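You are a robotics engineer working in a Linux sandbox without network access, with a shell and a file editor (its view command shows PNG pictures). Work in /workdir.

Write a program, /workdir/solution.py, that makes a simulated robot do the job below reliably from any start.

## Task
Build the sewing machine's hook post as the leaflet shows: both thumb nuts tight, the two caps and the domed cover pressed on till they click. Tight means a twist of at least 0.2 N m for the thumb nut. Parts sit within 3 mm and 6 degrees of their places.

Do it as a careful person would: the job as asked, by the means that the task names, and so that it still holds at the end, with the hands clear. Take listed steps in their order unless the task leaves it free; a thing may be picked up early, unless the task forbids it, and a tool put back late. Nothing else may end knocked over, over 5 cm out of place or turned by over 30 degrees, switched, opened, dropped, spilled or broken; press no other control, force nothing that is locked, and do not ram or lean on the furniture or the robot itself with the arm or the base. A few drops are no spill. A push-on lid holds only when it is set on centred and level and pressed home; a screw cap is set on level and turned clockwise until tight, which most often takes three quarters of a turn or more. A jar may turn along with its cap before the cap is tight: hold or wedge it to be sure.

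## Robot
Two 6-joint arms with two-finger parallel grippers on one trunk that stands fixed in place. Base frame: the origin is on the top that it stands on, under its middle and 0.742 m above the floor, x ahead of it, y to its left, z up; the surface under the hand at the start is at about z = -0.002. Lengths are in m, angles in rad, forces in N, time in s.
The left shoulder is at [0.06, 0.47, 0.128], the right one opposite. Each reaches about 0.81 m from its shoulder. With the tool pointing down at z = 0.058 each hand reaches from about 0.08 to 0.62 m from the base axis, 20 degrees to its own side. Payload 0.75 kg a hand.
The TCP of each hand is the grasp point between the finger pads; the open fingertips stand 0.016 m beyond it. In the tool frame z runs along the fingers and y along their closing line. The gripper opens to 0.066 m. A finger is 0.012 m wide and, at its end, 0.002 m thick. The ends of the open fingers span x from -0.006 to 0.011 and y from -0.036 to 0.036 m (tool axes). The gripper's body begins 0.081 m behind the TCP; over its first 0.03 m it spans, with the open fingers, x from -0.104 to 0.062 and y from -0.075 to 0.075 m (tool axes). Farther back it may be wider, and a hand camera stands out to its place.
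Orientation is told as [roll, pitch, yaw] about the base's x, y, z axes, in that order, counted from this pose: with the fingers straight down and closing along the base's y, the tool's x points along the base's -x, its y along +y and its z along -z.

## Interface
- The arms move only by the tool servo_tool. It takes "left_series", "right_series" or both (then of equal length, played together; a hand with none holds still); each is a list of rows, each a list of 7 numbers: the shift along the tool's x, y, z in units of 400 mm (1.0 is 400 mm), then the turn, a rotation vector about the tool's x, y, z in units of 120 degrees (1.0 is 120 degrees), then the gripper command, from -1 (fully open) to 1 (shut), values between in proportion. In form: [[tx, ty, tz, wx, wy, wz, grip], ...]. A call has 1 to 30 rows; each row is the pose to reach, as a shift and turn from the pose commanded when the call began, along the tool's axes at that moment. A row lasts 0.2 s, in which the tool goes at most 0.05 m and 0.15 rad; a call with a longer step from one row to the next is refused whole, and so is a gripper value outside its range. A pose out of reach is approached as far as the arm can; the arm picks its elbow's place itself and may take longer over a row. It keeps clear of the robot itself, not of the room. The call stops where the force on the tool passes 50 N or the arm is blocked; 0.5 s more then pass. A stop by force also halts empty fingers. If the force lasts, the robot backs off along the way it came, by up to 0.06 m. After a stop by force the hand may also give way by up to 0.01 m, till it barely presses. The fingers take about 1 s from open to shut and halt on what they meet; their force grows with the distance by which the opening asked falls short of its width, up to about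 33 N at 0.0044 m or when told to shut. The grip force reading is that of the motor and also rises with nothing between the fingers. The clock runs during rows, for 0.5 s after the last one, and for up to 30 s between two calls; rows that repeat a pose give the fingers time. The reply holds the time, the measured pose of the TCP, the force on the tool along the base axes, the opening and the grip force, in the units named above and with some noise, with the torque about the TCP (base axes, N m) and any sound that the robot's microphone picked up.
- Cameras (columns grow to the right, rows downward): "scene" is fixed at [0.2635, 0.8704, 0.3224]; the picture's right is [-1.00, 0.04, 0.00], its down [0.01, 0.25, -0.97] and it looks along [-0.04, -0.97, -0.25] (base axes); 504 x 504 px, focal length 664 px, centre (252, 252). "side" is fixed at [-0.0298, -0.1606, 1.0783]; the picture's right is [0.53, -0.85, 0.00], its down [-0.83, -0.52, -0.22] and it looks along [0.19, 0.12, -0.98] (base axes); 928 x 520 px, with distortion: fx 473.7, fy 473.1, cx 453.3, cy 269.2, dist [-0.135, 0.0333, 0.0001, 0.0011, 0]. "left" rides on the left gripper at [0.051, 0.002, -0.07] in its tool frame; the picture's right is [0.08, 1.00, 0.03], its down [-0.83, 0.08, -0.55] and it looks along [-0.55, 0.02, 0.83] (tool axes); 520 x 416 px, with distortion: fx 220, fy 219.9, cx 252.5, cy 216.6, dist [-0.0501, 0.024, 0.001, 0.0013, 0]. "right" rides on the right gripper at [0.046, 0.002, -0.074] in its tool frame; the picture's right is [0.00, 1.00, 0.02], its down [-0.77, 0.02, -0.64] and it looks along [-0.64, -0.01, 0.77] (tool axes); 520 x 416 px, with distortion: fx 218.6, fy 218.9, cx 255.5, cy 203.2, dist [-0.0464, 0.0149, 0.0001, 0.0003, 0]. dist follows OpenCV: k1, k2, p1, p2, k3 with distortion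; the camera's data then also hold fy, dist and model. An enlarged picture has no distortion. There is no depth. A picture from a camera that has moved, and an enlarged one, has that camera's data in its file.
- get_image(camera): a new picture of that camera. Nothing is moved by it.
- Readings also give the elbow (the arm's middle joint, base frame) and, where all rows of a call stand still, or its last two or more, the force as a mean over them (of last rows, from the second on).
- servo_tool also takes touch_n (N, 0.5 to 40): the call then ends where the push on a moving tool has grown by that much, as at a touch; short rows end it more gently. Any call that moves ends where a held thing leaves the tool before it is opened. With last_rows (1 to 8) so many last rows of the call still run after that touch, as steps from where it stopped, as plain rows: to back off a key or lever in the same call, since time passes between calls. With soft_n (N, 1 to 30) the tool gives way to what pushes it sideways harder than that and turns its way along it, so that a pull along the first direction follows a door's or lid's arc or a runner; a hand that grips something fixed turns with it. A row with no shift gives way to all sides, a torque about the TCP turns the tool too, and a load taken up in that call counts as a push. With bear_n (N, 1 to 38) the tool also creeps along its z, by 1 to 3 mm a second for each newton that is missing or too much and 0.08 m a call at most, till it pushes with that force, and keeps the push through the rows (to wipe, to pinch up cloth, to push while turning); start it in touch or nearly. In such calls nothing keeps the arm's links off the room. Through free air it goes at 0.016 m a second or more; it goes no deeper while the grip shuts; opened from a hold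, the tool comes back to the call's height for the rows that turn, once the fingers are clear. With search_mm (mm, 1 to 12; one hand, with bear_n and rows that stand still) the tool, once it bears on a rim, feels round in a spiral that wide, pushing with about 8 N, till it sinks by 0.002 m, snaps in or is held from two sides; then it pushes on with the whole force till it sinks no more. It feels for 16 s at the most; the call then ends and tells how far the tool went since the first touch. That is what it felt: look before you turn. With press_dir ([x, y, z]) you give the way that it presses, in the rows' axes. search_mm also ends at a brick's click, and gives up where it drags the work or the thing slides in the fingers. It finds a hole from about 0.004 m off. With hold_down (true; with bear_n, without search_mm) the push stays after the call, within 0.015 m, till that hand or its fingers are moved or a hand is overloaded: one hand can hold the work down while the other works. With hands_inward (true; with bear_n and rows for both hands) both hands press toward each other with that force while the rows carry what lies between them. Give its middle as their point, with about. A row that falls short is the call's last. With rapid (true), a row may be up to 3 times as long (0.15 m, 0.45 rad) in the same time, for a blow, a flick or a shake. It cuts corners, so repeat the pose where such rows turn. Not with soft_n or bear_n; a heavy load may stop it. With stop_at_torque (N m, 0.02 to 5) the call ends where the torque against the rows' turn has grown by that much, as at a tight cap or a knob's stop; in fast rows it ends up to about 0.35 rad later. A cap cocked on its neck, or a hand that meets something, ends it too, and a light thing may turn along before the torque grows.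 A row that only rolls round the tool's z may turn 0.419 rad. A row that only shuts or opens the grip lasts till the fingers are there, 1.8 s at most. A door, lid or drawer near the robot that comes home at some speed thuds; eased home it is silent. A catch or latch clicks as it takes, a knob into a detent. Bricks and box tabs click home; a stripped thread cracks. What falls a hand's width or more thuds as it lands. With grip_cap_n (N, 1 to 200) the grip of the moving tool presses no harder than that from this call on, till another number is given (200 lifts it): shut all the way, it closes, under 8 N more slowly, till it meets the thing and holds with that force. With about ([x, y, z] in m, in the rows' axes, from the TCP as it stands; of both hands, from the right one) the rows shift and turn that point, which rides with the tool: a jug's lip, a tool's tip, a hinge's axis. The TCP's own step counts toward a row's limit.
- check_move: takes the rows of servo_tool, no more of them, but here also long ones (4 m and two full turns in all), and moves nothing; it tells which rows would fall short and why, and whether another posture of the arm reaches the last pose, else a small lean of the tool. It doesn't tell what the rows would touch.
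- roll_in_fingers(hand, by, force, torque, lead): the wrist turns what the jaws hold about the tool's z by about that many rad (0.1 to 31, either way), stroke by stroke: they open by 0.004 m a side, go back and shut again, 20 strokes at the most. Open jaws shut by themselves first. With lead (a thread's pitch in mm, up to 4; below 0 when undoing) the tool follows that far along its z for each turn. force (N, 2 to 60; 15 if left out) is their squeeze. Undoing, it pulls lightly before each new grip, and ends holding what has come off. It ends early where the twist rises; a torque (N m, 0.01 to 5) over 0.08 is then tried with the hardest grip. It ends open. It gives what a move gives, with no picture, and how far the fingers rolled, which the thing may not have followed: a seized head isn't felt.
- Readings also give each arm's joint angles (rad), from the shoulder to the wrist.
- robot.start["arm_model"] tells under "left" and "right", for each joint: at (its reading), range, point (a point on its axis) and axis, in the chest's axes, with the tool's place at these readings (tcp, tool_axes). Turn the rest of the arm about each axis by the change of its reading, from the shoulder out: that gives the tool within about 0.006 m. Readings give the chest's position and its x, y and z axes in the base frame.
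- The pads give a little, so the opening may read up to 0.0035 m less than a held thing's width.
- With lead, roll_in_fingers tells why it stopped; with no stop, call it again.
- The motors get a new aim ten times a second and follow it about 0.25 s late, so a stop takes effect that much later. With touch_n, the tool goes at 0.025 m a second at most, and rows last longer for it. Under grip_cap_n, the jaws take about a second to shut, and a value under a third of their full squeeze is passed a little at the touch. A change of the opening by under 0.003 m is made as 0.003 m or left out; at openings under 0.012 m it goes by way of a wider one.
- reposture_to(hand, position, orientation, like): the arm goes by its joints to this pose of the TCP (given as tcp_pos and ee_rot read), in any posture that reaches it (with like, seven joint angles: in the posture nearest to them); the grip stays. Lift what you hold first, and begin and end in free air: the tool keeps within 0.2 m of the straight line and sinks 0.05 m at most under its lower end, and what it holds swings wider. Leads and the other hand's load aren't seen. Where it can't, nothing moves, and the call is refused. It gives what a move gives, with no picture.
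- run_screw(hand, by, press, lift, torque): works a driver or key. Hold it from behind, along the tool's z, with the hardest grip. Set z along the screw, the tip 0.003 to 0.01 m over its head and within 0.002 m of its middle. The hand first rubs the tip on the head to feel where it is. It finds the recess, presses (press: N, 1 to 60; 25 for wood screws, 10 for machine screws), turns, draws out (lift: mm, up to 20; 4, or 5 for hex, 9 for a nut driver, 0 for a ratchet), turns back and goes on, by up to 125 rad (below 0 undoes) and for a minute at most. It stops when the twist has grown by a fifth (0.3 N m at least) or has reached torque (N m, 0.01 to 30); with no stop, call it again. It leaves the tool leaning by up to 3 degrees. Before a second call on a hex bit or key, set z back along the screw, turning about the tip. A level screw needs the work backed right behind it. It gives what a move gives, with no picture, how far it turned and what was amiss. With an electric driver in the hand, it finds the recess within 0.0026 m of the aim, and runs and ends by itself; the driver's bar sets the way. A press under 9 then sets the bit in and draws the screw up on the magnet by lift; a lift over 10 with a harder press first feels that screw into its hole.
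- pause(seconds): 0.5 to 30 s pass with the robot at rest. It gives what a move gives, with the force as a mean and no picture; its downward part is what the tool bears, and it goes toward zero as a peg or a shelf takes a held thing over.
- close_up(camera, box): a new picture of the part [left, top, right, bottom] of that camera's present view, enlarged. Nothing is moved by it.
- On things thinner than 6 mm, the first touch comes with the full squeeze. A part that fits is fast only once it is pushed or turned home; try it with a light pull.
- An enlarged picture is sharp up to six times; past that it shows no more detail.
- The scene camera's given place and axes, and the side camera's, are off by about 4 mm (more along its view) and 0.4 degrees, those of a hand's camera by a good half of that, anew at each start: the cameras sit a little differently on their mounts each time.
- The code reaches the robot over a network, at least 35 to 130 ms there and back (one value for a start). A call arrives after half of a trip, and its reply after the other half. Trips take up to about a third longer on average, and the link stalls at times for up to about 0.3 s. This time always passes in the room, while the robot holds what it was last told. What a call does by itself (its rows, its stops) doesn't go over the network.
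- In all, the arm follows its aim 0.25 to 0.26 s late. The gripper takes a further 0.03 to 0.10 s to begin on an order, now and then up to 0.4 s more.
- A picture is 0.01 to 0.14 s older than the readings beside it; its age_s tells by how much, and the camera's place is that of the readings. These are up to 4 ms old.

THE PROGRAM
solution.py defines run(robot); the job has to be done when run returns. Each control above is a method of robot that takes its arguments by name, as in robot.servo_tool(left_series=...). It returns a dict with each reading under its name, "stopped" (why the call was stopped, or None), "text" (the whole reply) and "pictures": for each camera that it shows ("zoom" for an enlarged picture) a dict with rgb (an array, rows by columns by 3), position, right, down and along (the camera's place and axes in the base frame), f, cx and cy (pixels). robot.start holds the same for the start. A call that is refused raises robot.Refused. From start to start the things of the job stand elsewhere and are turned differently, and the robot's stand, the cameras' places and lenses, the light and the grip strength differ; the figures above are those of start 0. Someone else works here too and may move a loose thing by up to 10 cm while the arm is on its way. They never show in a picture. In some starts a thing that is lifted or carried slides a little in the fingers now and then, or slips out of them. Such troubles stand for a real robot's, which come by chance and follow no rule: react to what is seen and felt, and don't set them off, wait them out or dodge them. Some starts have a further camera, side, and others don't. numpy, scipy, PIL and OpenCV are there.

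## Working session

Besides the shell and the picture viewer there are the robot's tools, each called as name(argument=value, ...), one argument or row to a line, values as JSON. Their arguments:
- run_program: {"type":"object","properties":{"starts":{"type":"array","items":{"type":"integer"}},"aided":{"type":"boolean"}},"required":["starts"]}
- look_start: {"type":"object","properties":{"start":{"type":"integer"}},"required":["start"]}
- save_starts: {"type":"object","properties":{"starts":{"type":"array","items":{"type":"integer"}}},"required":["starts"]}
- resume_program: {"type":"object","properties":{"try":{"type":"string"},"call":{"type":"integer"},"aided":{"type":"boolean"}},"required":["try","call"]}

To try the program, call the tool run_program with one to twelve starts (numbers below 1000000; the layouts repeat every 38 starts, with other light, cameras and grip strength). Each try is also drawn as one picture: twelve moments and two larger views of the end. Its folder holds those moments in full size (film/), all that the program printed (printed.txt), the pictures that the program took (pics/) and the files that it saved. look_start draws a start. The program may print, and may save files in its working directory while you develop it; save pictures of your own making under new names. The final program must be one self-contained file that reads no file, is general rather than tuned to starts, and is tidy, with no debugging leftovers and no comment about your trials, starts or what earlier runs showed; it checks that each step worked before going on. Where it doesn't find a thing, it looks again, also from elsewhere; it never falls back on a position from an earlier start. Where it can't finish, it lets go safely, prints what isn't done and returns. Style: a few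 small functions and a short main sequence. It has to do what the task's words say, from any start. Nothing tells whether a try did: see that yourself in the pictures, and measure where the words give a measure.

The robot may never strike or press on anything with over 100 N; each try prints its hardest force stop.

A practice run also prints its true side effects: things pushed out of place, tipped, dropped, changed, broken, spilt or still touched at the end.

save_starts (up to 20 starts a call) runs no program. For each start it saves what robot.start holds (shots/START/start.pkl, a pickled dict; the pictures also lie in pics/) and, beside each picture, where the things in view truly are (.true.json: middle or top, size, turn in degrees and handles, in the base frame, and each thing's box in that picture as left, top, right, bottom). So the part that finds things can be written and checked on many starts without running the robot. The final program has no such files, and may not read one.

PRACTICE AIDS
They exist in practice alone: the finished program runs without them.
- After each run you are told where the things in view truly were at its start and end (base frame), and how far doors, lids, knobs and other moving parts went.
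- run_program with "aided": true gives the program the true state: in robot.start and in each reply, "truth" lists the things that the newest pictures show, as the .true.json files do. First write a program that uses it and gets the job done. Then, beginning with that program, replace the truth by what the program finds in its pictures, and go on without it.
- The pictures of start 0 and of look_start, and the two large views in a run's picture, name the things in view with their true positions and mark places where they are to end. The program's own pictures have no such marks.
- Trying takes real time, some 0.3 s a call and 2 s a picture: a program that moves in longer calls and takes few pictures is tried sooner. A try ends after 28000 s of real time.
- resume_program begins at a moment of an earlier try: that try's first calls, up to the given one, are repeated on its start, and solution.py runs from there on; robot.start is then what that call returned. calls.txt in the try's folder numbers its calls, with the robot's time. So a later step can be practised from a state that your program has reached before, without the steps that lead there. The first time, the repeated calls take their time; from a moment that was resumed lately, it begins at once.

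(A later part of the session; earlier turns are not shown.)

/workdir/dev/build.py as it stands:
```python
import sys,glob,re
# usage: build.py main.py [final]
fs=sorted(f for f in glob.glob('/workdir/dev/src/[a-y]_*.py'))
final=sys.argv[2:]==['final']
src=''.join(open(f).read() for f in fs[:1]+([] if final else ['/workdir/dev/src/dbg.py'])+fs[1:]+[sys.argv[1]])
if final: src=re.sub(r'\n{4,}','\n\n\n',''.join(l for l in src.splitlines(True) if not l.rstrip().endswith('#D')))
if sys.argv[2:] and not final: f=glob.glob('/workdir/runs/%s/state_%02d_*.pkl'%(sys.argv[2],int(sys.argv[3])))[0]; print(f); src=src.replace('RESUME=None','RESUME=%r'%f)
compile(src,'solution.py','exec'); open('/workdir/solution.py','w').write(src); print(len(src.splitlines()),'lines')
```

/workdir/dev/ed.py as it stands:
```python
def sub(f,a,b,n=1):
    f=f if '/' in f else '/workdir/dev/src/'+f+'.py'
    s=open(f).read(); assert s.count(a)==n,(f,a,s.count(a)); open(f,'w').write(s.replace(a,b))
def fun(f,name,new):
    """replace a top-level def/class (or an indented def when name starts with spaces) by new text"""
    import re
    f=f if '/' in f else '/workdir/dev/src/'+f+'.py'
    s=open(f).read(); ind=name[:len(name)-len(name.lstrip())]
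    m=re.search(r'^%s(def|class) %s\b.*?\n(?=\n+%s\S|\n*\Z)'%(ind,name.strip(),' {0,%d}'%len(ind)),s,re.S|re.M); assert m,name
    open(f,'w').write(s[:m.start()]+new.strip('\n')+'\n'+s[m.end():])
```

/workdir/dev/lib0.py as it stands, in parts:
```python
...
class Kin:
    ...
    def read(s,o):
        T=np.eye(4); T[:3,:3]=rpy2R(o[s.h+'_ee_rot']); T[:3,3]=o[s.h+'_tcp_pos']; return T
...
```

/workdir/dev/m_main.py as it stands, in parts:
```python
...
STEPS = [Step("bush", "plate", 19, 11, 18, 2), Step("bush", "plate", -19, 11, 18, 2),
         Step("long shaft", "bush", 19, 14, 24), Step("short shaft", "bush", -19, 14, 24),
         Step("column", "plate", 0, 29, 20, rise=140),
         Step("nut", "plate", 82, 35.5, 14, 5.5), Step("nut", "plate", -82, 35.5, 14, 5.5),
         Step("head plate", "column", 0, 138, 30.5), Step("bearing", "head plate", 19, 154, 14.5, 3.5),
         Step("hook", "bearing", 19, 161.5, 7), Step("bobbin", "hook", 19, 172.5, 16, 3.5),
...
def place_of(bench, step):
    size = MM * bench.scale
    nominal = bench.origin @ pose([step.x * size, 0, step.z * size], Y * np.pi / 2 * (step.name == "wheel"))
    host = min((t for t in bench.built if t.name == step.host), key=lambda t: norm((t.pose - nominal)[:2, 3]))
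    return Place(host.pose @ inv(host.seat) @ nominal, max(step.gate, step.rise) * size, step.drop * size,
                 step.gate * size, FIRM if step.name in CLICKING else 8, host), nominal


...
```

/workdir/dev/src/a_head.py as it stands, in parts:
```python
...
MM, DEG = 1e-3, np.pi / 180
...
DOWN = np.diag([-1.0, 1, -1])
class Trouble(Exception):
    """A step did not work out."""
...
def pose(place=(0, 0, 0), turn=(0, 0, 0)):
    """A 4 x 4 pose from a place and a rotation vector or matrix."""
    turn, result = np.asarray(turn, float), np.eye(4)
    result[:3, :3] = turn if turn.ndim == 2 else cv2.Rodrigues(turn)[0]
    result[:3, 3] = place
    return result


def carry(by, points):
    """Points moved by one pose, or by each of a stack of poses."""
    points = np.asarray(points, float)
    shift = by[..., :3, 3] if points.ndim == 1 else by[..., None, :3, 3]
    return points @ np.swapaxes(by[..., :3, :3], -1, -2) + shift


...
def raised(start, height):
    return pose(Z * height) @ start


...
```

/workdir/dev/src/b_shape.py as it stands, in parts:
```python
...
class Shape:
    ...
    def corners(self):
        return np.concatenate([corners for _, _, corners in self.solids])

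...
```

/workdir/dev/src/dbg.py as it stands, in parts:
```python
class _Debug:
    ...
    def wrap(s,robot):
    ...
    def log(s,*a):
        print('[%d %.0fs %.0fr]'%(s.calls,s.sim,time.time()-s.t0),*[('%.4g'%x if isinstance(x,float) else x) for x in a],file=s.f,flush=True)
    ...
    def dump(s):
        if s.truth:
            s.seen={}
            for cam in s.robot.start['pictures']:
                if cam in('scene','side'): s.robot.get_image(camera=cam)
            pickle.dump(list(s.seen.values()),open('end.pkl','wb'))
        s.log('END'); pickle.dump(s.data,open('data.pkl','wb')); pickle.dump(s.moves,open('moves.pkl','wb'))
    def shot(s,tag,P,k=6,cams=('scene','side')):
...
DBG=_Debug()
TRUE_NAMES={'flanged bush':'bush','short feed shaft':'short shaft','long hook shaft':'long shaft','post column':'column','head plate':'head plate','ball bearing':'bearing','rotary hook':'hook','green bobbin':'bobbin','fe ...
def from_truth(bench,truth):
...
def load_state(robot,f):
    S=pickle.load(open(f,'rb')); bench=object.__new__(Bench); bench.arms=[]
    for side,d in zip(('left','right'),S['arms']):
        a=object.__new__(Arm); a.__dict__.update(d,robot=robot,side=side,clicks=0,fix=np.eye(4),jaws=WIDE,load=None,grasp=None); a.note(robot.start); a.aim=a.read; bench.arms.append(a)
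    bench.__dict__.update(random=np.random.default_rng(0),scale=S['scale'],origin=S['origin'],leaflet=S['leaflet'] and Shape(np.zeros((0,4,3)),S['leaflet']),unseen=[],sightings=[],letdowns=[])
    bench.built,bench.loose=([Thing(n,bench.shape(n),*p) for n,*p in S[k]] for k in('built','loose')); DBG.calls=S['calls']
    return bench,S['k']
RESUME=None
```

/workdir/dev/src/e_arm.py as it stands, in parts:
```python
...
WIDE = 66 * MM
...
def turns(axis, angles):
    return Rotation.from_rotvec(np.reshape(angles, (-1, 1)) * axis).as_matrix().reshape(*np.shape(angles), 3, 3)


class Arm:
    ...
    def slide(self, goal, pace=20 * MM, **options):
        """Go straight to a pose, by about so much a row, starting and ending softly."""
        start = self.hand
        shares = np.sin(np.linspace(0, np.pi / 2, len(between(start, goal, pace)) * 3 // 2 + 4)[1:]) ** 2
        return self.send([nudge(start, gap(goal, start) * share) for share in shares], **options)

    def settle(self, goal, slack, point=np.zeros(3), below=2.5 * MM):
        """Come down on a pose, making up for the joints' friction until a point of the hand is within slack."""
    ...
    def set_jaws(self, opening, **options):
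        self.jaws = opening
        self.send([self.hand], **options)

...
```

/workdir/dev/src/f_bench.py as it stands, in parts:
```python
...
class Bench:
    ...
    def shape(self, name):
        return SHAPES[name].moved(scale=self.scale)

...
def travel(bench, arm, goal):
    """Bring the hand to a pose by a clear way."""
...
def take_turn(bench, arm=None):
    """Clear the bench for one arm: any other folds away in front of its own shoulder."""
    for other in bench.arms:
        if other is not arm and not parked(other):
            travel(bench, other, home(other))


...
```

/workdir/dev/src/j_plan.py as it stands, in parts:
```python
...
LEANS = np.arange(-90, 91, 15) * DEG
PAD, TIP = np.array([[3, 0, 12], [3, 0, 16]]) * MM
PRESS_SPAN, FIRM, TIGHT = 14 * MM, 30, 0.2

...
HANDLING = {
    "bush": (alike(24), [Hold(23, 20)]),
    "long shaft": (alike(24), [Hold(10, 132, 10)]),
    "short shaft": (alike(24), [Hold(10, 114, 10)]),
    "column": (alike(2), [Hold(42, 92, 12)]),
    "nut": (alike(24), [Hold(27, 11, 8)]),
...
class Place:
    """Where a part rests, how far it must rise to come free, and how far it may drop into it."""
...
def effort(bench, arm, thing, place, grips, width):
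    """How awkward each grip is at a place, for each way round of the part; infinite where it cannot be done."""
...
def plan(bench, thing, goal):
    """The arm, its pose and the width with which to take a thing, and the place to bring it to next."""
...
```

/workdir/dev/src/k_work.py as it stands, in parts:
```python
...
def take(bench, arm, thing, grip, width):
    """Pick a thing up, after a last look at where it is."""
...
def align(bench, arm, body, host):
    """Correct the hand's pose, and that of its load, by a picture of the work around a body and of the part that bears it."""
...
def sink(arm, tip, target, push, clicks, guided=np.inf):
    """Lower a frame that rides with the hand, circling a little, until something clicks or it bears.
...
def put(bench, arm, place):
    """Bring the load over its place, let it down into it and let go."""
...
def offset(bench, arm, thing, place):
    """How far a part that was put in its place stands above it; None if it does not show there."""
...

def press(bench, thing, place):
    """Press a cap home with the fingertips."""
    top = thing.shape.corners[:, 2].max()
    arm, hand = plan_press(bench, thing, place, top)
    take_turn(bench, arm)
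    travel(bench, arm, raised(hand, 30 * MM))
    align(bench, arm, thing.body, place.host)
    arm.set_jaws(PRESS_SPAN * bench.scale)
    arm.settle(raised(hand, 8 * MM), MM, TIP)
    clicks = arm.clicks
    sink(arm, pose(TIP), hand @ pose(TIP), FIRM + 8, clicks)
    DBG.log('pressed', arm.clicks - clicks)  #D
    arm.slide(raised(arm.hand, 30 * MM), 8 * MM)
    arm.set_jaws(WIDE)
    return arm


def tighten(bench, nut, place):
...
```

```bash
cd /workdir; cat > dev/sk <<'E'
#!/usr/bin/env python3
# sk RUN step [laststep]: compact story of steps
import sys,re
run=sys.argv[1]; a=int(sys.argv[2]); b=int(sys.argv[3]) if sys.argv[3:] else a; k=-1; out=''
num=lambda s:[float(x) for x in re.findall(r'-?\d+\.?\d*(?:e[-+]\d+)?',s)]
for l in open(f'/workdir/runs/{run}/log.txt'):
    m=re.match(r'\[(\d+) \S+ \S+\] +(\S+)(.*)',l)
    if not m: continue
    c,tag,r=m.groups()
    if tag=='STEP': k=int(r)
    if not a<=k<=b: continue
    v=num(r)
    if tag=='plan': out+=f'\n{c} plan{r}'
    elif tag=='pre': out+=' pre%.2f'%v[0]
    elif tag=='gripped': out+=' w%.1f/%.1f'%(v[0],v[1])
    elif tag=='load' and (v[0]<.55 or abs(v[5])>30 or max(map(abs,v[1:4]))>1): out+=' L(%.2f x%.1f z%.1f r%d)'%(v[0],v[1],v[3],v[5])
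    elif tag=='align' and (v[0]<.5 or max(map(abs,v[1:4]))>2): out+=' A(%.2f %.1f,%.1f,%.1f)'%tuple(v[:4])
    elif tag=='sink': out+=' %.1f:%d'%(-v[2],v[8])+('(%.0f,%.0f)'%(v[0],v[1]) if abs(complex(v[0],v[1]))>1.6 else '')
    elif tag=='left': out+=' =%.1f @%s\n     '%(v[0],c)
    elif tag=='CHECK': out+=' C(%.2f %.1f)'%(v[0],v[4])
    elif tag=='TROUBLE': out+=f' !!{c}'+r.split('[')[0]
    elif tag in('heard','pressed','SURVEY','pick'): out+=f' <{tag}{r[:60]}>'
    elif 'stopped' in r and 'torque grew' not in r: out+=' <'+r[r.index('stopped'):][:80]+'>'
    elif 'reach' in r: out+=' <'+r[r.index('(row'):][:60]+'>'
print(out)
E
chmod +x dev/sk; dev/sk 027_start18 9 14; dev/sk 027_start11 9 14;  dev/sk 027_start32 9 14; dev/sk 027_start3 8 14; dev/sk 027_start4 2 14
```

```text
1112 plan hook 1.032 via 0 left 0 lean -15 pre0.75 pre0.75 w31.5/31.8 A(0.55 0.6,-2.7,-0.1) A(0.64 0.6,-3.1,-0.3) 8.0:-4 8.3:2(-1,3) 5.5:2(-0,2) 3.9:3 0.0:1 -0.6:5 -0.7:6 -0.9:15 A(0.74 0.8,-3.0,-0.8) =-0.6 @1147
      A(0.63 0.8,-3.0,-0.4) C(0.75 -0.4)
1151 plan bobbin 1.029 via 0 left 0 lean -15 pre0.70 pre0.73 w23.7/24.9 A(0.63 1.0,-3.0,-0.7) A(0.64 0.9,-3.0,-0.6) 18.6:3 14.0:3 10.6:3 10.2:4 6.2:4 2.8:3 -0.5:7 -0.6:7 -0.6:11 -0.6:15 A(0.72 0.7,-3.1,-0.9) =0.3 @1183
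      A(0.64 0.9,-2.6,-0.4) C(0.71 -1.2)
1187 plan bobbin cap 1.297 via 0 right 1 lean -30 pre0.87 pre0.81 w25.9/26.8 7.9:2 6.6:3 3.4:2 1.5:3 0.6:5 0.4:8(-1,-3) 0.3:11 0.4:11 0.4:14 0.0:20 -0.1:22(1,2) -2.4:22(1,3) -8.3:26(2,4) A(0.46 -0.7,1.1,-0.3) L(0.50 x-1.7 z0.4 r-18) =-7.3 @1223
      A(0.57 0.7,-2.9,-0.3) 6.8:1 3.9:1 3.0:9 3.0:11 2.9:9 2.9:11 2.0:17 1.9:20 1.7:26 1.2:30(1,-2) <heard : snap> 0.7:33(1,-2) <pressed 1> A(0.63 0.7,-2.5,-1.1) C(0.75 -0.3)
1249 plan wheel 1.099 via 0 left 0 lean 30 pre0.82 pre0.93 w4.8/6.0 L(0.83 x-0.9 z1.6 r2) A(0.60 2.1,-2.4,-0.7) L(0.81 x0.7 z-1.2 r-2) A(0.58 1.7,-2.6,-0.8) L(0.70 x0.8 z-1.1 r-1) 13.9:1 12.7:2 9.8:3 5.8:2 3.0:2 2.0:1 1.5:10 A(0.70 2.1,-2.9,-1.1) L(0.69 x1.0 z-1.4 r-1) =2.7 @1279
      A(0.61 1.7,-2.6,-0.4) C(0.79 2.6) C(0.40 -0.5)
1285 plan needle cap 1.235 via 0 left 0 lean 0 pre0.81 pre0.84 w34.8/35.8 A(0.57 -0.4,-2.3,0.3) A(0.60 0.5,-2.6,-0.6) 14.6:-2 14.5:2(-1,2) 12.0:1 10.5:0 8.2:1 4.6:0 0.1:2 -0.6:0 -0.8:11 -0.8:12 -0.9:19 -1.0:22 <heard : snap> -2.1:24 A(0.69 0.2,-2.4,-0.6) =-2.0 @1330
      C(0.84 -2.2)
1334 plan dome 1.648 via 0 right 1 lean 60 pre0.78 pre0.81 w40.6/41.3 39.8:1 36.7:1 34.8:3 31.6:2 28.5:2 25.9:1 24.0:1 20.6:3(-1,-1) 16.3:2 13.3:1 10.5:2 8.7:2 6.0:2 1.5:4 1.5:5 1.4:7 1.4:9 1.4:13 1.2:17 0.5:19 -0.7:24 <heard : snap> -1.8:23 A(0.53 -0.5,1.9,-2.0) L(0.77 x1.7 z-1.6 r0) =2.4 @1383
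      C(0.78 2.1)

939 plan hook 1.139 via 0 left 0 lean -15 pre0.83 pre0.86 w30.7/31.5 8.3:2 4.8:2 1.2:7 1.3:7 1.3:11 1.2:7 1.1:10 =1.0 @971
      C(0.79 1.4)
975 plan bobbin 0.9199 via 0 right 1 lean -15 pre0.83 pre0.86 w23.1/24.6 19.0:3 16.5:3 13.6:3 11.0:3 7.6:4 4.2:2 2.5:2 1.4:9 1.4:9(-1,-2) 0.7:9 0.4:15 =1.2 @1010
      C(0.78 -0.4)
1014 plan bobbin cap 1.414 via 0 right 1 lean -15 pre0.87 pre0.87 w25.4/26.6 6.8:3 5.2:1 2.1:5 1.4:9 1.3:10 0.8:14 0.7:17 0.6:23 0.4:25 0.4:29 <heard : snap> -0.3:29 =-0.4 @1049
      C(0.84 -0.4)
1053 plan wheel 1.639 via 0 left 0 lean 45 pre0.72 pre0.71 w4.6/5.9 13.4:2 8.6:2 5.6:2 4.2:2 4.2:9 4.3:13 4.2:12 =4.9 @1086
      13.5:1 11.4:1 7.6:2 6.3:2 4.3:7 4.2:11 4.3:9 4.3:16 L(0.67 x1.4 z-0.5 r2) =4.4 @1106
      L(0.72 x-1.3 z0.4 r-2) 13.5:0 13.5:3 7.6:1 4.5:4 4.5:8 4.6:10 4.5:10 4.5:15 4.3:19 L(0.66 x1.6 z-0.8 r3) =4.6 @1124
      L(0.80 x-1.4 z0.5 r-1) 13.6:1 12.2:2 10.0:3 5.8:3(2,1) 4.5:9(2,1) 4.5:4(2,1) 4.5:8(2,1) 4.4:17(2,1) 4.3:23(2,1) L(0.76 x1.3 z-1.5 r-1) =5.6 @1144
      L(0.73 x-1.1 z1.2 r0) 13.8:-1 13.2:3 10.2:2 6.7:1 4.9:9 5.0:9 5.0:13 5.0:18 4.8:22 4.8:25 =4.8 @1163
      12.8:2 10.0:2 7.1:3 4.7:2 4.3:8 4.4:12 4.4:9 4.3:17 4.3:25 4.2:23 4.2:28 4.2:31 =4.7 @1184
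      14.2:1 12.8:3 9.3:2 7.6:1(1,1) 4.3:3(1,1) 4.1:8(1,1) 4.2:7(2,1) 4.1:13(1,1) 4.1:16(1,1) 4.0:24(1,1) 4.0:30(1,1) 4.0:32(1,1) =4.6 @1204
      !!1206 the wheel does not go in 

958 plan hook 3.064 via 0 left 0 lean 45 pre0.83 pre0.85 w30.2/31.3 10.0:3 7.7:2 4.5:3 1.6:3 1.5:6 0.3:6 -0.5:7 -0.5:10 -0.8:13 =-0.2 @994
      C(0.75 -0.0)
998 plan bobbin 1.428 via 0 left 0 lean -30 pre0.78 pre0.81 w23.0/24.4 17.6:0 13.4:3 9.9:2 7.9:4 6.2:1 3.0:3 2.2:5 2.0:9(0,2) 1.8:10(-0,2) =1.3 @1029
      C(0.79 -1.1)
1033 plan bobbin cap 0.8727 via 0 right 1 lean -15 pre0.50 pre0.89 w24.9/26.4 8.3:3 5.9:3 1.2:2 0.9:4 0.8:9(-1,-2) 0.6:8 0.5:18 0.3:18 0.2:26 -0.8:26 <heard : snap> -5.5:27(1,3) L(0.59 x4.0 z-6.8 r-511) =1.9 @1069
      C(0.61 6.4) A(0.60 -2.1,0.1,-1.1) C(0.21 1.0) C(0.21 4.2) C(0.23 -3.3) !!1080 the bobbin cap is not in its place  <SURVEY 9 [('bobbin cap', 309)]>
1191 plan bobbin cap 2.648 via 0 right 1 lean 45 pre0.32 !!1195 the bobbin cap is not where it was  <SURVEY 12 [('bobbin cap', 300)]>
1346 plan bobbin cap 1.092 via 0 right 1 lean -15 pre0.29 !!1351 the bobbin cap is not where it was 

1093 plan bearing 2.676 via 0 right 1 lean 15 pre0.86 <(row 3: the arm would meet the robot's body; short by 0.004 > !!1098 the hand was stopped short 
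1100 plan bearing 2.742 via 0 right 1 lean -15 pre0.87 pre0.87 w19.2/20.5 14.2:2 11.5:4 11.4:3 9.4:8 7.0:8 5.5:8 2.6:8 2.5:12 =3.3 @1135
      C(0.84 3.4) C(0.81 2.7) C(0.84 2.8) C(0.84 2.5) !!1150 the bearing is not seated 
1152 plan bearing 1.261 via 0 right 1 lean -15 pre0.88 pre0.90 w19.2/20.5 16.6:8 15.2:8 12.5:8 8.2:10 7.0:9 3.6:9 1.8:10 1.8:10 1.8:11 1.7:14 1.6:24 =2.1 @1193
      C(0.76 2.1)
1197 plan hook 1.267 via 0 right 1 lean -15 pre0.82 pre0.85 w29.1/29.9 L(0.76 x-2.1 z-5.8 r48) 8.7:-4 8.9:0(-0,-2) 8.0:-1 6.2:1 4.3:0 1.7:2 0.7:7 0.3:9 L(0.27 x-1.5 z0.5 r116) =1.5 @1237
      C(0.25 3.8) C(0.32 6.4) C(0.24 5.3) C(0.20 0.6) !!1251 the hook is not in its place 

194 plan long shaft 1.316 via 0 left 0 lean -30 pre0.87 pre0.87 w9.9/10.7 L(0.86 x0.3 z1.3 r-12) <stopped in row 4 (left hand): the held thing left the tool; the commanded pose i> !!208 the long shaft has slipped out of the fingers  <SURVEY 18 [('nut', 13), ('long shaft', 86)]>
428 plan long shaft 1.396 via 0 left 0 lean -30 pre0.41 pre0.49 w9.9/10.7 29.1:-2 28.6:1 24.4:1 20.6:0(1,-2) 19.4:1(2,2) 13.8:0 11.7:0 9.8:1 4.7:1 4.1:-3 3.8:1 -1.9:-1 -2.6:0 -5.4:4(0,2) =-5.7 @472
      C(0.54 -5.5)
476 plan short shaft 1.137 via 0 left 0 lean -15 pre0.07 !!479 the short shaft is not where it was 
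```

```bash
cd /workdir
for s in 32 3 15 21 11 18 2; do echo "== $s"; dev/sk 027_start$s 0 7 | sed -E 's/ pre[0-9.]+//g; s/( -?[0-9.]+:-?[0-9]+(\([-0-9,]+\))?)+( -?[0-9.]+:-?[0-9]+)(\([-0-9,]+\))?/\3/g; s/ via 0//; s/ w[0-9.\/]+//; s/ @[0-9]+//; s/ plan//; s/ A\([^)]*\)/A/g' | tr -d '\n' | tr -s ' '; echo; done; dev/sk 027_start15 8 8 | tail -6;  dev/sk 027_start2 8 8 | tail -6
```

```text
== 32
169 bush 1.102 left 0 lean -15 0.7:11 =0.2 A C(0.77 0.1)208 bush 0.9147 left 0 lean -15 0.9:14 =0.0 C(0.76 0.1)245 long shaft 1.258 left 0 lean -30 1.9:8 =1.5 C(0.73 1.3)289 short shaft 1.025 left 0 lean -15 23.4:11 =23.0 -0.0:14 =0.0 C(0.64 -0.8)346 column 0.8327 right 1 lean -15A -0.6:13 =-0.2 C(0.74 -0.2)386 nut 1.327 right 1 lean -15 5.3:22 =5.9 C(0.57 5.7) C(0.64 4.8) C(0.65 3.4) C(0.64 2.1) C(0.66 0.8) C(0.64 0.4) C(0.66 0.6) C(0.58 0.1)567 nut 0.7755 left 0 lean -15 L(0.61 x-1.1 z0.1 r4) 5.9:13 =5.5 C(0.57 5.9) C(0.60 5.6) C(0.60 5.2) C(0.60 3.9) C(0.59 3.3) C(0.58 2.9) C(0.60 2.1) C(0.60 1.8) C(0.61 2.1) C(0.61 1.8) C(0.58 1.2)877 head plate 0.9939 right 3 lean -15 -0.2:12 =-0.4 C(0.78 -0.3)
== 3
145 bush 1.336 right 1 lean -30 -0.0:11 =-0.2 C(0.85 -0.3)183 bush 0.86 left 0 lean -15 -0.4:11 =-0.3 C(0.82 0.1)221 long shaft 1.176 left 0 lean -30A 0.3:8 =0.3 A C(0.85 0.6)264 short shaft 0.9545 left 0 lean -15 -0.8:12 =-0.7 C(0.66 -0.8)301 column 1.244 right 1 lean -30A -0.2:10 =-0.5 C(0.81 -0.5)346 nut 1.64 right 1 lean -45 7.8:11 =7.5 7.6:14 =7.9 7.0:19 =7.2 11.1:11 =10.3 -6.7:15 L(0.56 x-2.0 z-0.5 r106) =-4.5 C(0.23 -3.7) C(0.27 -0.9) C(0.30 1.4) C(0.28 -0.2) C(0.67 3.0) C(0.68 1.9) C(0.68 1.1)A C(0.66 1.3) C(0.60 1.2)648 nut 2.246 left 0 lean 30 L(0.54 x-0.1 z-1.3 r-2)A L(0.54 x0.2 z-0.4 r-1)A L(0.51 x-0.4 z0.7 r3) 5.8:14A L(0.50 x-0.7 z0.4 r8) =5.6 C(0.58 7.3) C(0.63 5.5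)A C(0.61 5.6)A C(0.60 4.9)A C(0.60 3.9)A C(0.61 3.4)A C(0.58 2.2)A C(0.61 1.5) C(0.60 1.0)A C(0.55 0.2)A C(0.54 0.4) C(0.57 0.6)1048 head plate 1.962 right 2 lean 0 0.2:10 =0.2 C(0.68 -0.3)
== 15
117 bush 0.8045 left 0 lean -15 0.0:12 =0.2 C(0.74 0.2)154 bush 2.06 left 0 lean 15 !!157 the bush is not where it was <SURVEY 8 [('wheel', 343)]>253 bush 1.353 left 0 lean 15 L(0.81 x-0.1 z0.9 r39) 17.6:17 =17.7 0.5:15 =0.1 C(0.77 0.6)316 long shaft 0.8787 left 0 lean -15 L(0.70 x0.1 z0.5 r-59) 1.1:11 =1.1 C(0.63 1.4)355 short shaft 0.7758 left 0 lean -15 L(0.70 x-0.2 z0.8 r-32) 0.3:8 L(0.65 x0.0 z0.0 r32) =0.3 C(0.61 -0.1)396 column 2.444 right 1 lean 60 L(0.77 x0.1 z-0.6 r-3) -0.4:9 L(0.71 x-0.1 z-1.0 r3) =-0.5 C(0.77 -1.5)443 nut 2.145 left 0 lean -30 L(0.67 x0.5 z1.6 r4) 7.0:11 L(0.73 x0.2 z-0.2 r35) =7.1 C(0.61 7.2) C(0.64 5.8) C(0.63 4.3) C(0.64 3.1) C(0.62 1.8) C(0.59 0.7) C(0.62 0.8) C(0.64 0.7) C(0.55 0.4)645 nut 0.7931 left 0 lean -15 6.8:14 =7.0 C(0.56 7.2) C(0.57 5.9) C(0.61 4.8) C(0.58 3.3) C(0.61 2.3) C(0.58 1.0) C(0.57 1.3) C(0.57 1.2) C(0.56 1.6)895 head plate 2.309 right 3 lean -45 0.8:11 =0.3 C(0.67 -0.7)
== 21
155 bush 0.8616 right 1 lean -15 0.5:14 =-0.1 C(0.74 0.2)208 bush 0.8749 left 0 lean -15 -0.1:12 =0.1 C(0.83 0.3)246 long shaft 1.269 left 0 lean -30 L(0.66 x0.1 z1.1 r-34) 25.2:9 =25.5 0.8:13 =1.0 C(0.73 1.4)311 short shaft 1.016 left 0 lean -15 L(0.70 x0.1 z-0.5 r-47) 0.5:10 =2.1 0.4:16 =0.9 C(0.66 1.1)386 column 1.315 right 1 lean -30A -0.4:9 =-0.7 C(0.77 -1.2)426 nut 1.01 right 1 lean -15 5.8:11 =5.5 C(0.54 6.5)A C(0.56 4.5)A C(0.56 3.1) C(0.59 2.4)A C(0.58 1.1) C(0.58 0.8)A C(0.56 0.8)A C(0.56 1.1) C(0.54 1.2)611 nut 0.7657 left 0 lean -15 6.5:11 =6.2 C(0.55 6.9) C(0.57 5.8) C(0.58 4.2) C(0.54 2.9) C(0.56 1.8) C(0.59 1.2) C(0.57 1.1) C(0.58 1.4) C(0.58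 1.8)841 head plate 1.191 right 3 lean -15A 0.6:17 =-0.7 C(0.78 -0.3)
== 11
130 bush 0.8502 left 0 lean -15 -0.0:12 =-0.3 C(0.70 -0.2)170 bush 1.706 left 0 lean 15 0.3:17 =0.4 C(0.74 0.5)206 long shaft 0.8475 right 1 lean -15 1.0:13 =1.0 C(0.66 1.3)247 short shaft 1.012 right 1 lean -15 -0.0:9 =-0.7 C(0.71 0.4)292 column 1.071 left 0 lean -15A -0.4:8 =-0.4 C(0.77 -1.6)339 nut 1.177 right 1 lean -15 6.3:16 =5.8 C(0.54 5.9) C(0.56 5.0) C(0.59 3.7) C(0.58 2.2) C(0.56 1.0) C(0.59 1.4) C(0.53 0.7)A C(0.61 0.6) C(0.56 1.1)539 nut 1.445 left 0 lean -15 !!546 the nut is not where it was <SURVEY 5 []>607 nut 0.8126 left 0 lean -15 L(0.60 x-0.8 z1.3 r14) 5.7:12 L(0.61 x0.1 z-0.1 r31) =5.9 C(0.59 7.0) C(0.59 5.5) C(0.62 4.2) C(0.62 2.9) C(0.60 1.2) C(0.58 1.1) C(0.60 0.7) C(0.60 0.9) C(0.54 0.7)796 head plate 2.124 left 1 lean 0 -0.2:10 =0.1 C(0.82 -0.6)
== 18
156 bush 0.8055 left 0 lean -15AA 0.0:10A =-0.6 A C(0.66 -0.3)194 bush 0.9424 left 0 lean -15 !!199 the bush is not where it was <SURVEY 6 []>271 bush 0.7654 left 0 lean 0 0.2:10 =-0.2 C(0.69 -0.0)310 long shaft 0.8772 left 0 lean -15AA -0.9:12A =-0.3 A C(0.71 -0.7)354 short shaft 0.7695 left 0 lean -15 -1.5:12 =-1.8 C(0.63 -2.4)402 column 1.271 right 1 lean -30AA -0.5:13 =-0.8 C(0.71 -0.9)453 nut 2.098 right 1 lean -30 7.1:12 L(0.73 x0.1 z0.2 r30) =6.6 C(0.58 6.9) C(0.59 4.9) C(0.57 3.6) C(0.60 2.3) C(0.58 1.1) C(0.57 1.7) C(0.58 1.5) C(0.56 1.7)622 nut 0.7375 left 0 lean -15 !!628 the nut is not where it was <SURVEY 7 [('nut', 13)]>718 nut 2.176 left 0 lean 45 L(0.55 x0.0 z-0.6 r10) L(0.53 x-0.3 z0.5 r2) L(0.51 x-0.1 z0.1 r-3) 6.2:14A =5.4 C(0.56 5.8) C(0.58 4.0) C(0.59 3.0) C(0.60 1.6) C(0.58 0.4) C(0.62 0.5) C(0.60 0.3)A C(0.56 0.2)920 head plate 1.317 left 0 lean -15 L(0.72 x0.6 z2.1 r-32) -0.6:10 =-1.2 C(0.68 -1.8)
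== 2
215 bush 1.154 left 0 lean -15 0.3:12 =-0.0 C(0.78 -0.5)254 bush 1.106 left 0 lean -15 -0.3:10 L(0.81 x0.4 z-1.0 r2) =0.1 C(0.75 -0.1)293 long shaft 1.83 right 1 lean -45 L(0.83 x-0.3 z0.8 r-44) 23.4:8 L(0.80 x-0.4 z0.1 r-47) =23.9 -0.4:16 =0.6 C(0.87 0.8)367 short shaft 2.32 right 1 lean -45 -1.1:12 =-0.1 C(0.00 -0.1) C(0.72 -0.5)417 column 1.007 left 0 lean -15 -0.2:9 =-0.6 C(0.75 -0.9)472 nut 1.845 left 0 lean 0 L(0.55 x-0.3 z-0.2 r-1) L(0.44 x-0.3 z0.6 r4) L(0.47 x-0.1 z0.2 r5) 5.3:8 L(0.50 x-0.6 z0.3 r17) =5.2 <(row 7: the arm can't take that pose from this posture; shor> C(0.60 5.4) C(0.67 4.6) C(0.63 3.4) C(0.64 1.9) C(0.62 1.2) C(0.64 1.2) C(0.58 1.1)660 nut 0.7363 left 0 lean -15 5.2:11 L(0.55 x-0.2 z-0.1 r27) =5.2 C(0.62 5.2) C(0.67 4.5) C(0.68 3.2) C(0.69 2.1) C(0.66 0.8) C(0.64 0.4) C(0.57 -0.1)863 head plate 1.49 left 0 lean -30 1.4:11 =0.7 C(0.64 0.0)
      18.5:2 14.1:2 10.9:7 11.2:6(-0,-2) 11.1:8 11.1:6 11.1:7 11.1:7 11.0:10 10.9:14 10.7:18 =10.5 @1026
      17.9:-1 15.2:3 13.9:3 11.0:6 10.9:5 10.9:7 10.8:9 10.6:13 10.3:14 10.0:17 9.9:16 9.0:21 =8.9 @1047
      17.3:-6 16.2:2 10.0:2 9.5:4 9.4:4 9.4:2 9.4:8 9.3:11 9.2:8 9.1:12 9.0:20 9.0:24 =8.7 @1070
      18.8:-5 19.1:0 12.3:-2 10.7:1 9.1:5 9.1:9(-0,-2) 8.9:5 9.0:6 8.8:14 8.7:12 8.7:16 8.5:17 8.3:19 6.9:26 6.0:23(2,1) 2.7:31(2,2) L(0.88 x-3.3 z-2.9 r-26) =6.6 @1096
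      17.7:-5 19.1:0 12.7:0 11.2:2 6.7:7 6.7:9 6.7:5 6.6:8 6.5:10 6.7:15 6.6:15 6.6:17 6.5:17 6.5:22 6.5:27(0,2) 6.4:36(1,2) =6.4 @1124
      !!1126 the bearing does not go in  <stopped in row 4 (right hand): the held thing left the tool; the commanded pose >
      15.5:2 15.9:1 11.9:0 11.8:3 11.7:3 11.2:9 10.4:8 9.9:12 7.9:11(2,1) 5.9:16(1,2) 3.4:17(1,2) 3.3:25(1,2) L(0.83 x-5.3 z-3.4 r-65) =9.8 @988
      L(0.75 x0.2 z-0.0 r-30) 17.6:-3 17.7:0 14.7:3 12.6:-1 10.2:-1 10.2:10 10.1:3 10.1:10 9.8:12 9.7:14 9.5:17 9.5:22 =9.9 @1007
      16.9:-2 15.2:0 12.2:2 9.5:2 9.5:4 9.6:6(-1,-1) 9.6:6 9.7:10 9.5:11 9.5:16 9.4:17 9.3:21 9.4:18 9.3:20 9.2:32 =9.9 @1031
      15.8:-4 16.1:0 13.1:-4 9.5:2 9.5:1 9.5:6 9.5:7 9.6:10 9.5:14 9.4:12 9.3:19 9.2:25 9.3:21(2,0) 9.2:27(2,0) 9.1:29(2,0) =9.8 @1056
      15.5:2 14.1:3 9.3:9 9.3:7 9.3:7 9.4:5 9.2:11 9.2:11 9.5:15 9.5:20 9.2:17 9.2:28(0,2) 9.1:32(0,2) 9.1:35(0,2) =9.6 @1079
      !!1081 the bearing does not go in  <stopped in row 6 (right hand): the arm was blocked; the commanded pose is now th> <stopped in row 6 (right hand): the arm was blocked; the commanded pose is now th> <stopped in row 6 (right hand): the arm was blocked; the commanded pose is now th> <stopped in row 6 (right hand): the arm was blocked; the commanded pose is now th> <stopped in row 6 (right hand): the arm was blocked; the commanded pose is now th> <stopped in row 6 (right hand): the arm was blocked; the commanded pose is now th>
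```

```bash
cd /workdir; cat > /tmp/e.py <<'E'
exec(open('/workdir/dev/ed.py').read())
fun('j_plan','plan_press','''
def plan_press(bench, thing, place):
    """The arm, its pose with the fingertips on top of a part, and the point between the tips that bears on it."""
    top, span = pose(thing.shape.corners[:, 2].max() * Z, Z * np.pi / 2), PRESS_SPAN * bench.scale
    tips = TIP + np.outer(np.sign(LEANS[3:10].round(3)), -4.5 * MM * X)
    grips = np.array([top @ pose(turn=turns(Y, lean) @ DOWN) @ pose(-tip) for lean, tip in zip(LEANS[3:10], tips)])
    costs = np.array([effort(bench, arm, thing, Place(place.pose, 15 * MM), grips, span - 8 * MM) for arm in bench.arms])
    if np.isinf(costs.min()):
        raise Trouble(f"no hand can press the {thing.name}")
    side, way, lean = np.unravel_index(costs.argmin(), costs.shape)
    DBG.log('plan press', costs.min(), side, LEANS[3 + lean] / DEG, 'tip z', [carry(grips[lean], TIP + x * X)[2] * 1e3 for x in (-.0045, .0045)], top[2, 3] * 1e3)  #D
    return bench.arms[side], place.pose @ HANDLING[thing.name][0][way] @ grips[lean], tips[lean]
''')
sub('j_plan','PRESS_SPAN, FIRM, TIGHT = 14 * MM','PRESS_SPAN, FIRM, TIGHT = 15 * MM')
fun('k_work','press','''
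def press(bench, thing, place):
    """Press a part home with the fingertips."""
    arm, hand, tip = plan_press(bench, thing, place)
    take_turn(bench, arm)
    travel(bench, arm, raised(hand, 35 * MM))
    height, clicks = max(offset(bench, arm, thing, place) or 0, 0), arm.clicks
    arm.set_jaws(PRESS_SPAN * bench.scale)
    arm.settle(raised(hand, height + 8 * MM), 2 * MM, tip)
    align(bench, arm, thing.body, place.host)
    arm.settle(raised(hand, height + 4 * MM), 0.8 * MM, tip)
    sink(arm, pose(tip), hand @ pose(tip), FIRM + 8, clicks)
    DBG.log('pressed', arm.clicks - clicks, arm.opening * 1e3)  #D
    arm.slide(raised(arm.hand, 30 * MM), 8 * MM)
    arm.set_jaws(WIDE)
    return arm
''')
E
python3 /tmp/e.py; sed '/^def run/,$d' dev/m_main.py > dev/m_x.py; cat >> dev/m_x.py <<'E'
def tr(robot):
    robot.get_image(camera='scene'); DBG.log('pick',[(t['name'][:4],t['centre'][2],t['tilt']) for t in DBG.truth if t['name'] in('ball bearing','long hook shaft')])
def run(robot):
    robot=DBG.wrap(robot)
    try:
        bench,first=load_state(robot,RESUME); step=STEPS[8]
        goal, nominal = place_of(bench, step); thing=[t for t in bench.loose if t.name=='bearing'][0]
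        arm, grip, width, place = plan(bench, thing, goal); take(bench, arm, thing, grip, width)
        put(bench, arm, replace(goal,pose=raised(goal.pose,.018*bench.scale),gate=0,drop=.0,push=3)); tr(robot)
        DBG.shot('a',goal.pose[:3,3]); offset(bench,arm,thing,goal)
        for i in range(2):
            press(bench,thing,goal); tr(robot); offset(bench,arm,thing,goal); DBG.shot('a',goal.pose[:3,3])
    except Exception: DBG.log(traceback.format_exc())
    DBG.dump()
E
python3 dev/build.py dev/m_x.py 027_start2 8
```

```text
/workdir/runs/027_start2/state_08_918.pkl
1610 lines
```

resume_program(
  try="027_start2",
  call=918,
  aided=true,
)

```text
start 2: the program ran to its end; ended at 1637 s after 95 calls; force stops 1, the hardest at 54 N; side effects: none; picture: runs/028_start2/film.png
truly, at the start (base frame, m): flanged bush middle [0.438, 0.053, 0.01], turned 22.0 degrees; short feed shaft middle [0.456, -0.299, 0.069], turned -13.0 degrees; flanged bush middle [0.211, 0.356, 0.01], turned -82.0 degrees; long hook shaft middle [0.493, -0.368, 0.078], turned 168.0 degrees; post column middle [0.463, 0.406, 0.053], turned -101.0 degrees; head plate middle [0.333, -0.081, 0.012], turned -72.0 degrees; ball bearing middle [0.441, -0.113, 0.0], turned -117.0 degrees; rotary hook middle [0.265, 0.515, 0.01], turned -96.0 degrees; green bobbin middle [0.337, 0.554, 0.002], turned -157.0 degrees; feed wheel middle [0.359, 0.281, 0.015], turned 88.0 degrees; thumb nut middle [0.232, 0.26, 0.009], turned 66.0 degrees; thumb nut middle [0.331, 0.404, 0.009], turned -1.0 degrees; bobbin cap middle [0.169, -0.208, 0.001], turned -92.0 degrees; needle plate cap middle [0.457, 0.124, 0.004], turned 60.0 degrees; domed cover middle [0.259, 0.002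, 0.017], turned -137.0 degrees; slotted block middle [0.36, 0.28, 0.004], turned -92.0 degrees
truly, at the end (base frame, m): flanged bush middle [0.355, 0.074, 0.02], turned -51.0 degrees; short feed shaft middle [0.356, 0.111, 0.076], turned 6.0 degrees; flanged bush middle [0.356, 0.111, 0.02], turned 32.0 degrees; long hook shaft middle [0.354, 0.074, 0.085], turned -96.0 degrees; post column middle [0.355, 0.092, 0.08], turned 88.0 degrees; head plate middle [0.355, 0.093, 0.145], turned -92.0 degrees; ball bearing middle [0.354, 0.074, 0.15], turned -144.0 degrees; rotary hook middle [0.265, 0.515, 0.01], turned -96.0 degrees; green bobbin middle [0.337, 0.554, 0.002], turned -157.0 degrees; feed wheel middle [0.359, 0.281, 0.015], turned 88.0 degrees; thumb nut middle [0.353, 0.012, 0.044], turned 23.0 degrees; thumb nut middle [0.359, 0.172, 0.044], turned 63.0 degrees; bobbin cap middle [0.169, -0.208, 0.001], turned -92.0 degrees; needle plate cap middle [0.457, 0.124, 0.004], turned 60.0 degrees; domed cover middle [0.259, 0.002, 0.017], turned -137.0 degrees; leaflet middle [0.606, 0.052, 0.132], turned -94.0 degrees
```

```bash
cd /workdir; dev/sk 028_start2 -1 20; grep -A12 Traceback runs/028_start2/log.txt; ls runs/028_start2/*.jpg | xargs -n1 basename | tr '\n' ' '
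```

```text
918 plan bearing 2.016 via 0 right 1 lean -45 pre0.86 pre0.87 w20.4/21.4 L(0.90 x-0.4 z1.6 r-7) 2.2:2 -1.6:2 -3.3:2 -5.8:3 =-5.8 @953
      <pick [('long', 0.085, 0), ('ball', 0.162, 0)]> C(0.85 11.8)
958 plan press 0.6837 0 -15 tip z [np.float64(9.151929678254449), np.float64(6.822558272331761)] 6.823 C(0.83 12.2) 16.2:2 13.2:3 13.2:6 12.9:10 12.8:12 12.6:9 10.6:17(0,-2) 10.5:17(0,-2) 9.6:19(1,-2) 9.3:26(0,-2) 9.2:34(0,-2) 8.9:34 8.3:40(1,-2) 0.5:35(2,-3) <stopped in row 7 (left hand): the force on the tool passed its limit at 54 N (th> <pressed 0 14.8> <pick [('long', 0.085, 0), ('ball', 0.15, 0)]> C(0.00 12.2)
987 plan press 0.6837 0 -15 tip z [np.float64(9.151929678254449), np.float64(6.822558272331761)] 6.823 C(0.80 0.8) 3.5:2 1.1:11(-2,-0) 1.1:10(-2,-0) 1.1:11(-2,-0) 1.1:13 1.0:15 0.9:18 1.2:26 1.1:26 0.9:31 0.9:39 0.8:43 <pressed 0 14.4> <pick [('long', 0.085, 0), ('ball', 0.15, 0)]> C(0.00 0.8)
v0924_pre.jpg v0927_pre.jpg v0938_load.jpg v0940_load.jpg v0945_load.jpg v0953_load.jpg v0958_check.jpg v0963_check.jpg v0987_check.jpg v0989_check.jpg v1013_check.jpg 
```

```bash
cd /workdir; for s in 32 3 15 21 11 18 2; do echo $s $(grep ' stroke ' runs/027_start$s/log.txt | cut -d']' -f2 | tr -d '\n') $(grep calibrated runs/027_start$s/log.txt | cut -d']' -f2); done; cat runs/027_*/log.txt | grep '] pre ' | sed -E 's/.*\] pre ([a-z ]+) ([0-9.]+) .*/\1,\2/' | python3 -c "
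import sys,collections
d=collections.defaultdict(list)
for l in sys.stdin: n,q=l.strip().split(','); d[n].append(round(float(q),2))
for n,v in d.items(): print(n,sorted(v)[:7],max(v))"
```

```text
32 stroke 4.578 right 7 30 stroke 5.488 left 5 15 calibrated 0.9772 [ 244.83 -44.37 -9.59 0. 0. -1409.12
3 stroke 4.783 right 7 30 stroke 5.521 left 5 15 calibrated 0.9336 [ 302.11 -9.95 -9.74 0. 0. -1361.07
15 stroke 4.704 right 7 30 stroke 4.148 left 7 15 calibrated 1.061 [ 340.01 93.3 -12.49 0. 0. -1424.13
21 stroke 4.314 right 7 15 stroke 4.286 left 7 15 calibrated 1.018 [ 303.38 -12.28 -5.64 0. 0. -1423.28
11 stroke 4.336 right 7 15 stroke 4.438 left 7 15 calibrated 0.9857 [ 215.03 -2.16 -1.98 0. 0. -1481.31
18 stroke 4.393 right 7 15 stroke 4.3 left 7 15 calibrated 0.9938 [ 251.08 36.97 -5.64 0. 0. -1491.09
2 stroke 4.557 right 7 30 stroke 4.482 left 7 30 calibrated 0.9747 [ 353.79 93.51 -4.03 -0. -0. -1599.24
bush [0.03, 0.17, 0.73, 0.74, 0.75, 0.77, 0.77] 0.91
long shaft [0.41, 0.49, 0.59, 0.62, 0.63, 0.64, 0.66] 0.9
short shaft [0.07, 0.64, 0.65, 0.66, 0.66, 0.67, 0.67] 0.87
column [0.72, 0.73, 0.73, 0.73, 0.75, 0.75, 0.75] 0.83
nut [0.03, 0.15, 0.52, 0.52, 0.53, 0.54, 0.55] 0.71
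head plate [0.65, 0.66, 0.67, 0.67, 0.7, 0.74, 0.74] 0.8
bearing [0.8, 0.81, 0.81, 0.83, 0.84, 0.85, 0.86] 0.9
hook [0.75, 0.75, 0.82, 0.83, 0.83, 0.83, 0.83] 0.88
bobbin [0.7, 0.73, 0.78, 0.81, 0.83, 0.86] 0.86
bobbin cap [0.29, 0.32, 0.5, 0.81, 0.87, 0.87, 0.87] 0.89
wheel [0.71, 0.72, 0.82, 0.93] 0.93
needle cap [0.81, 0.84] 0.84
dome [0.78, 0.81] 0.81
```

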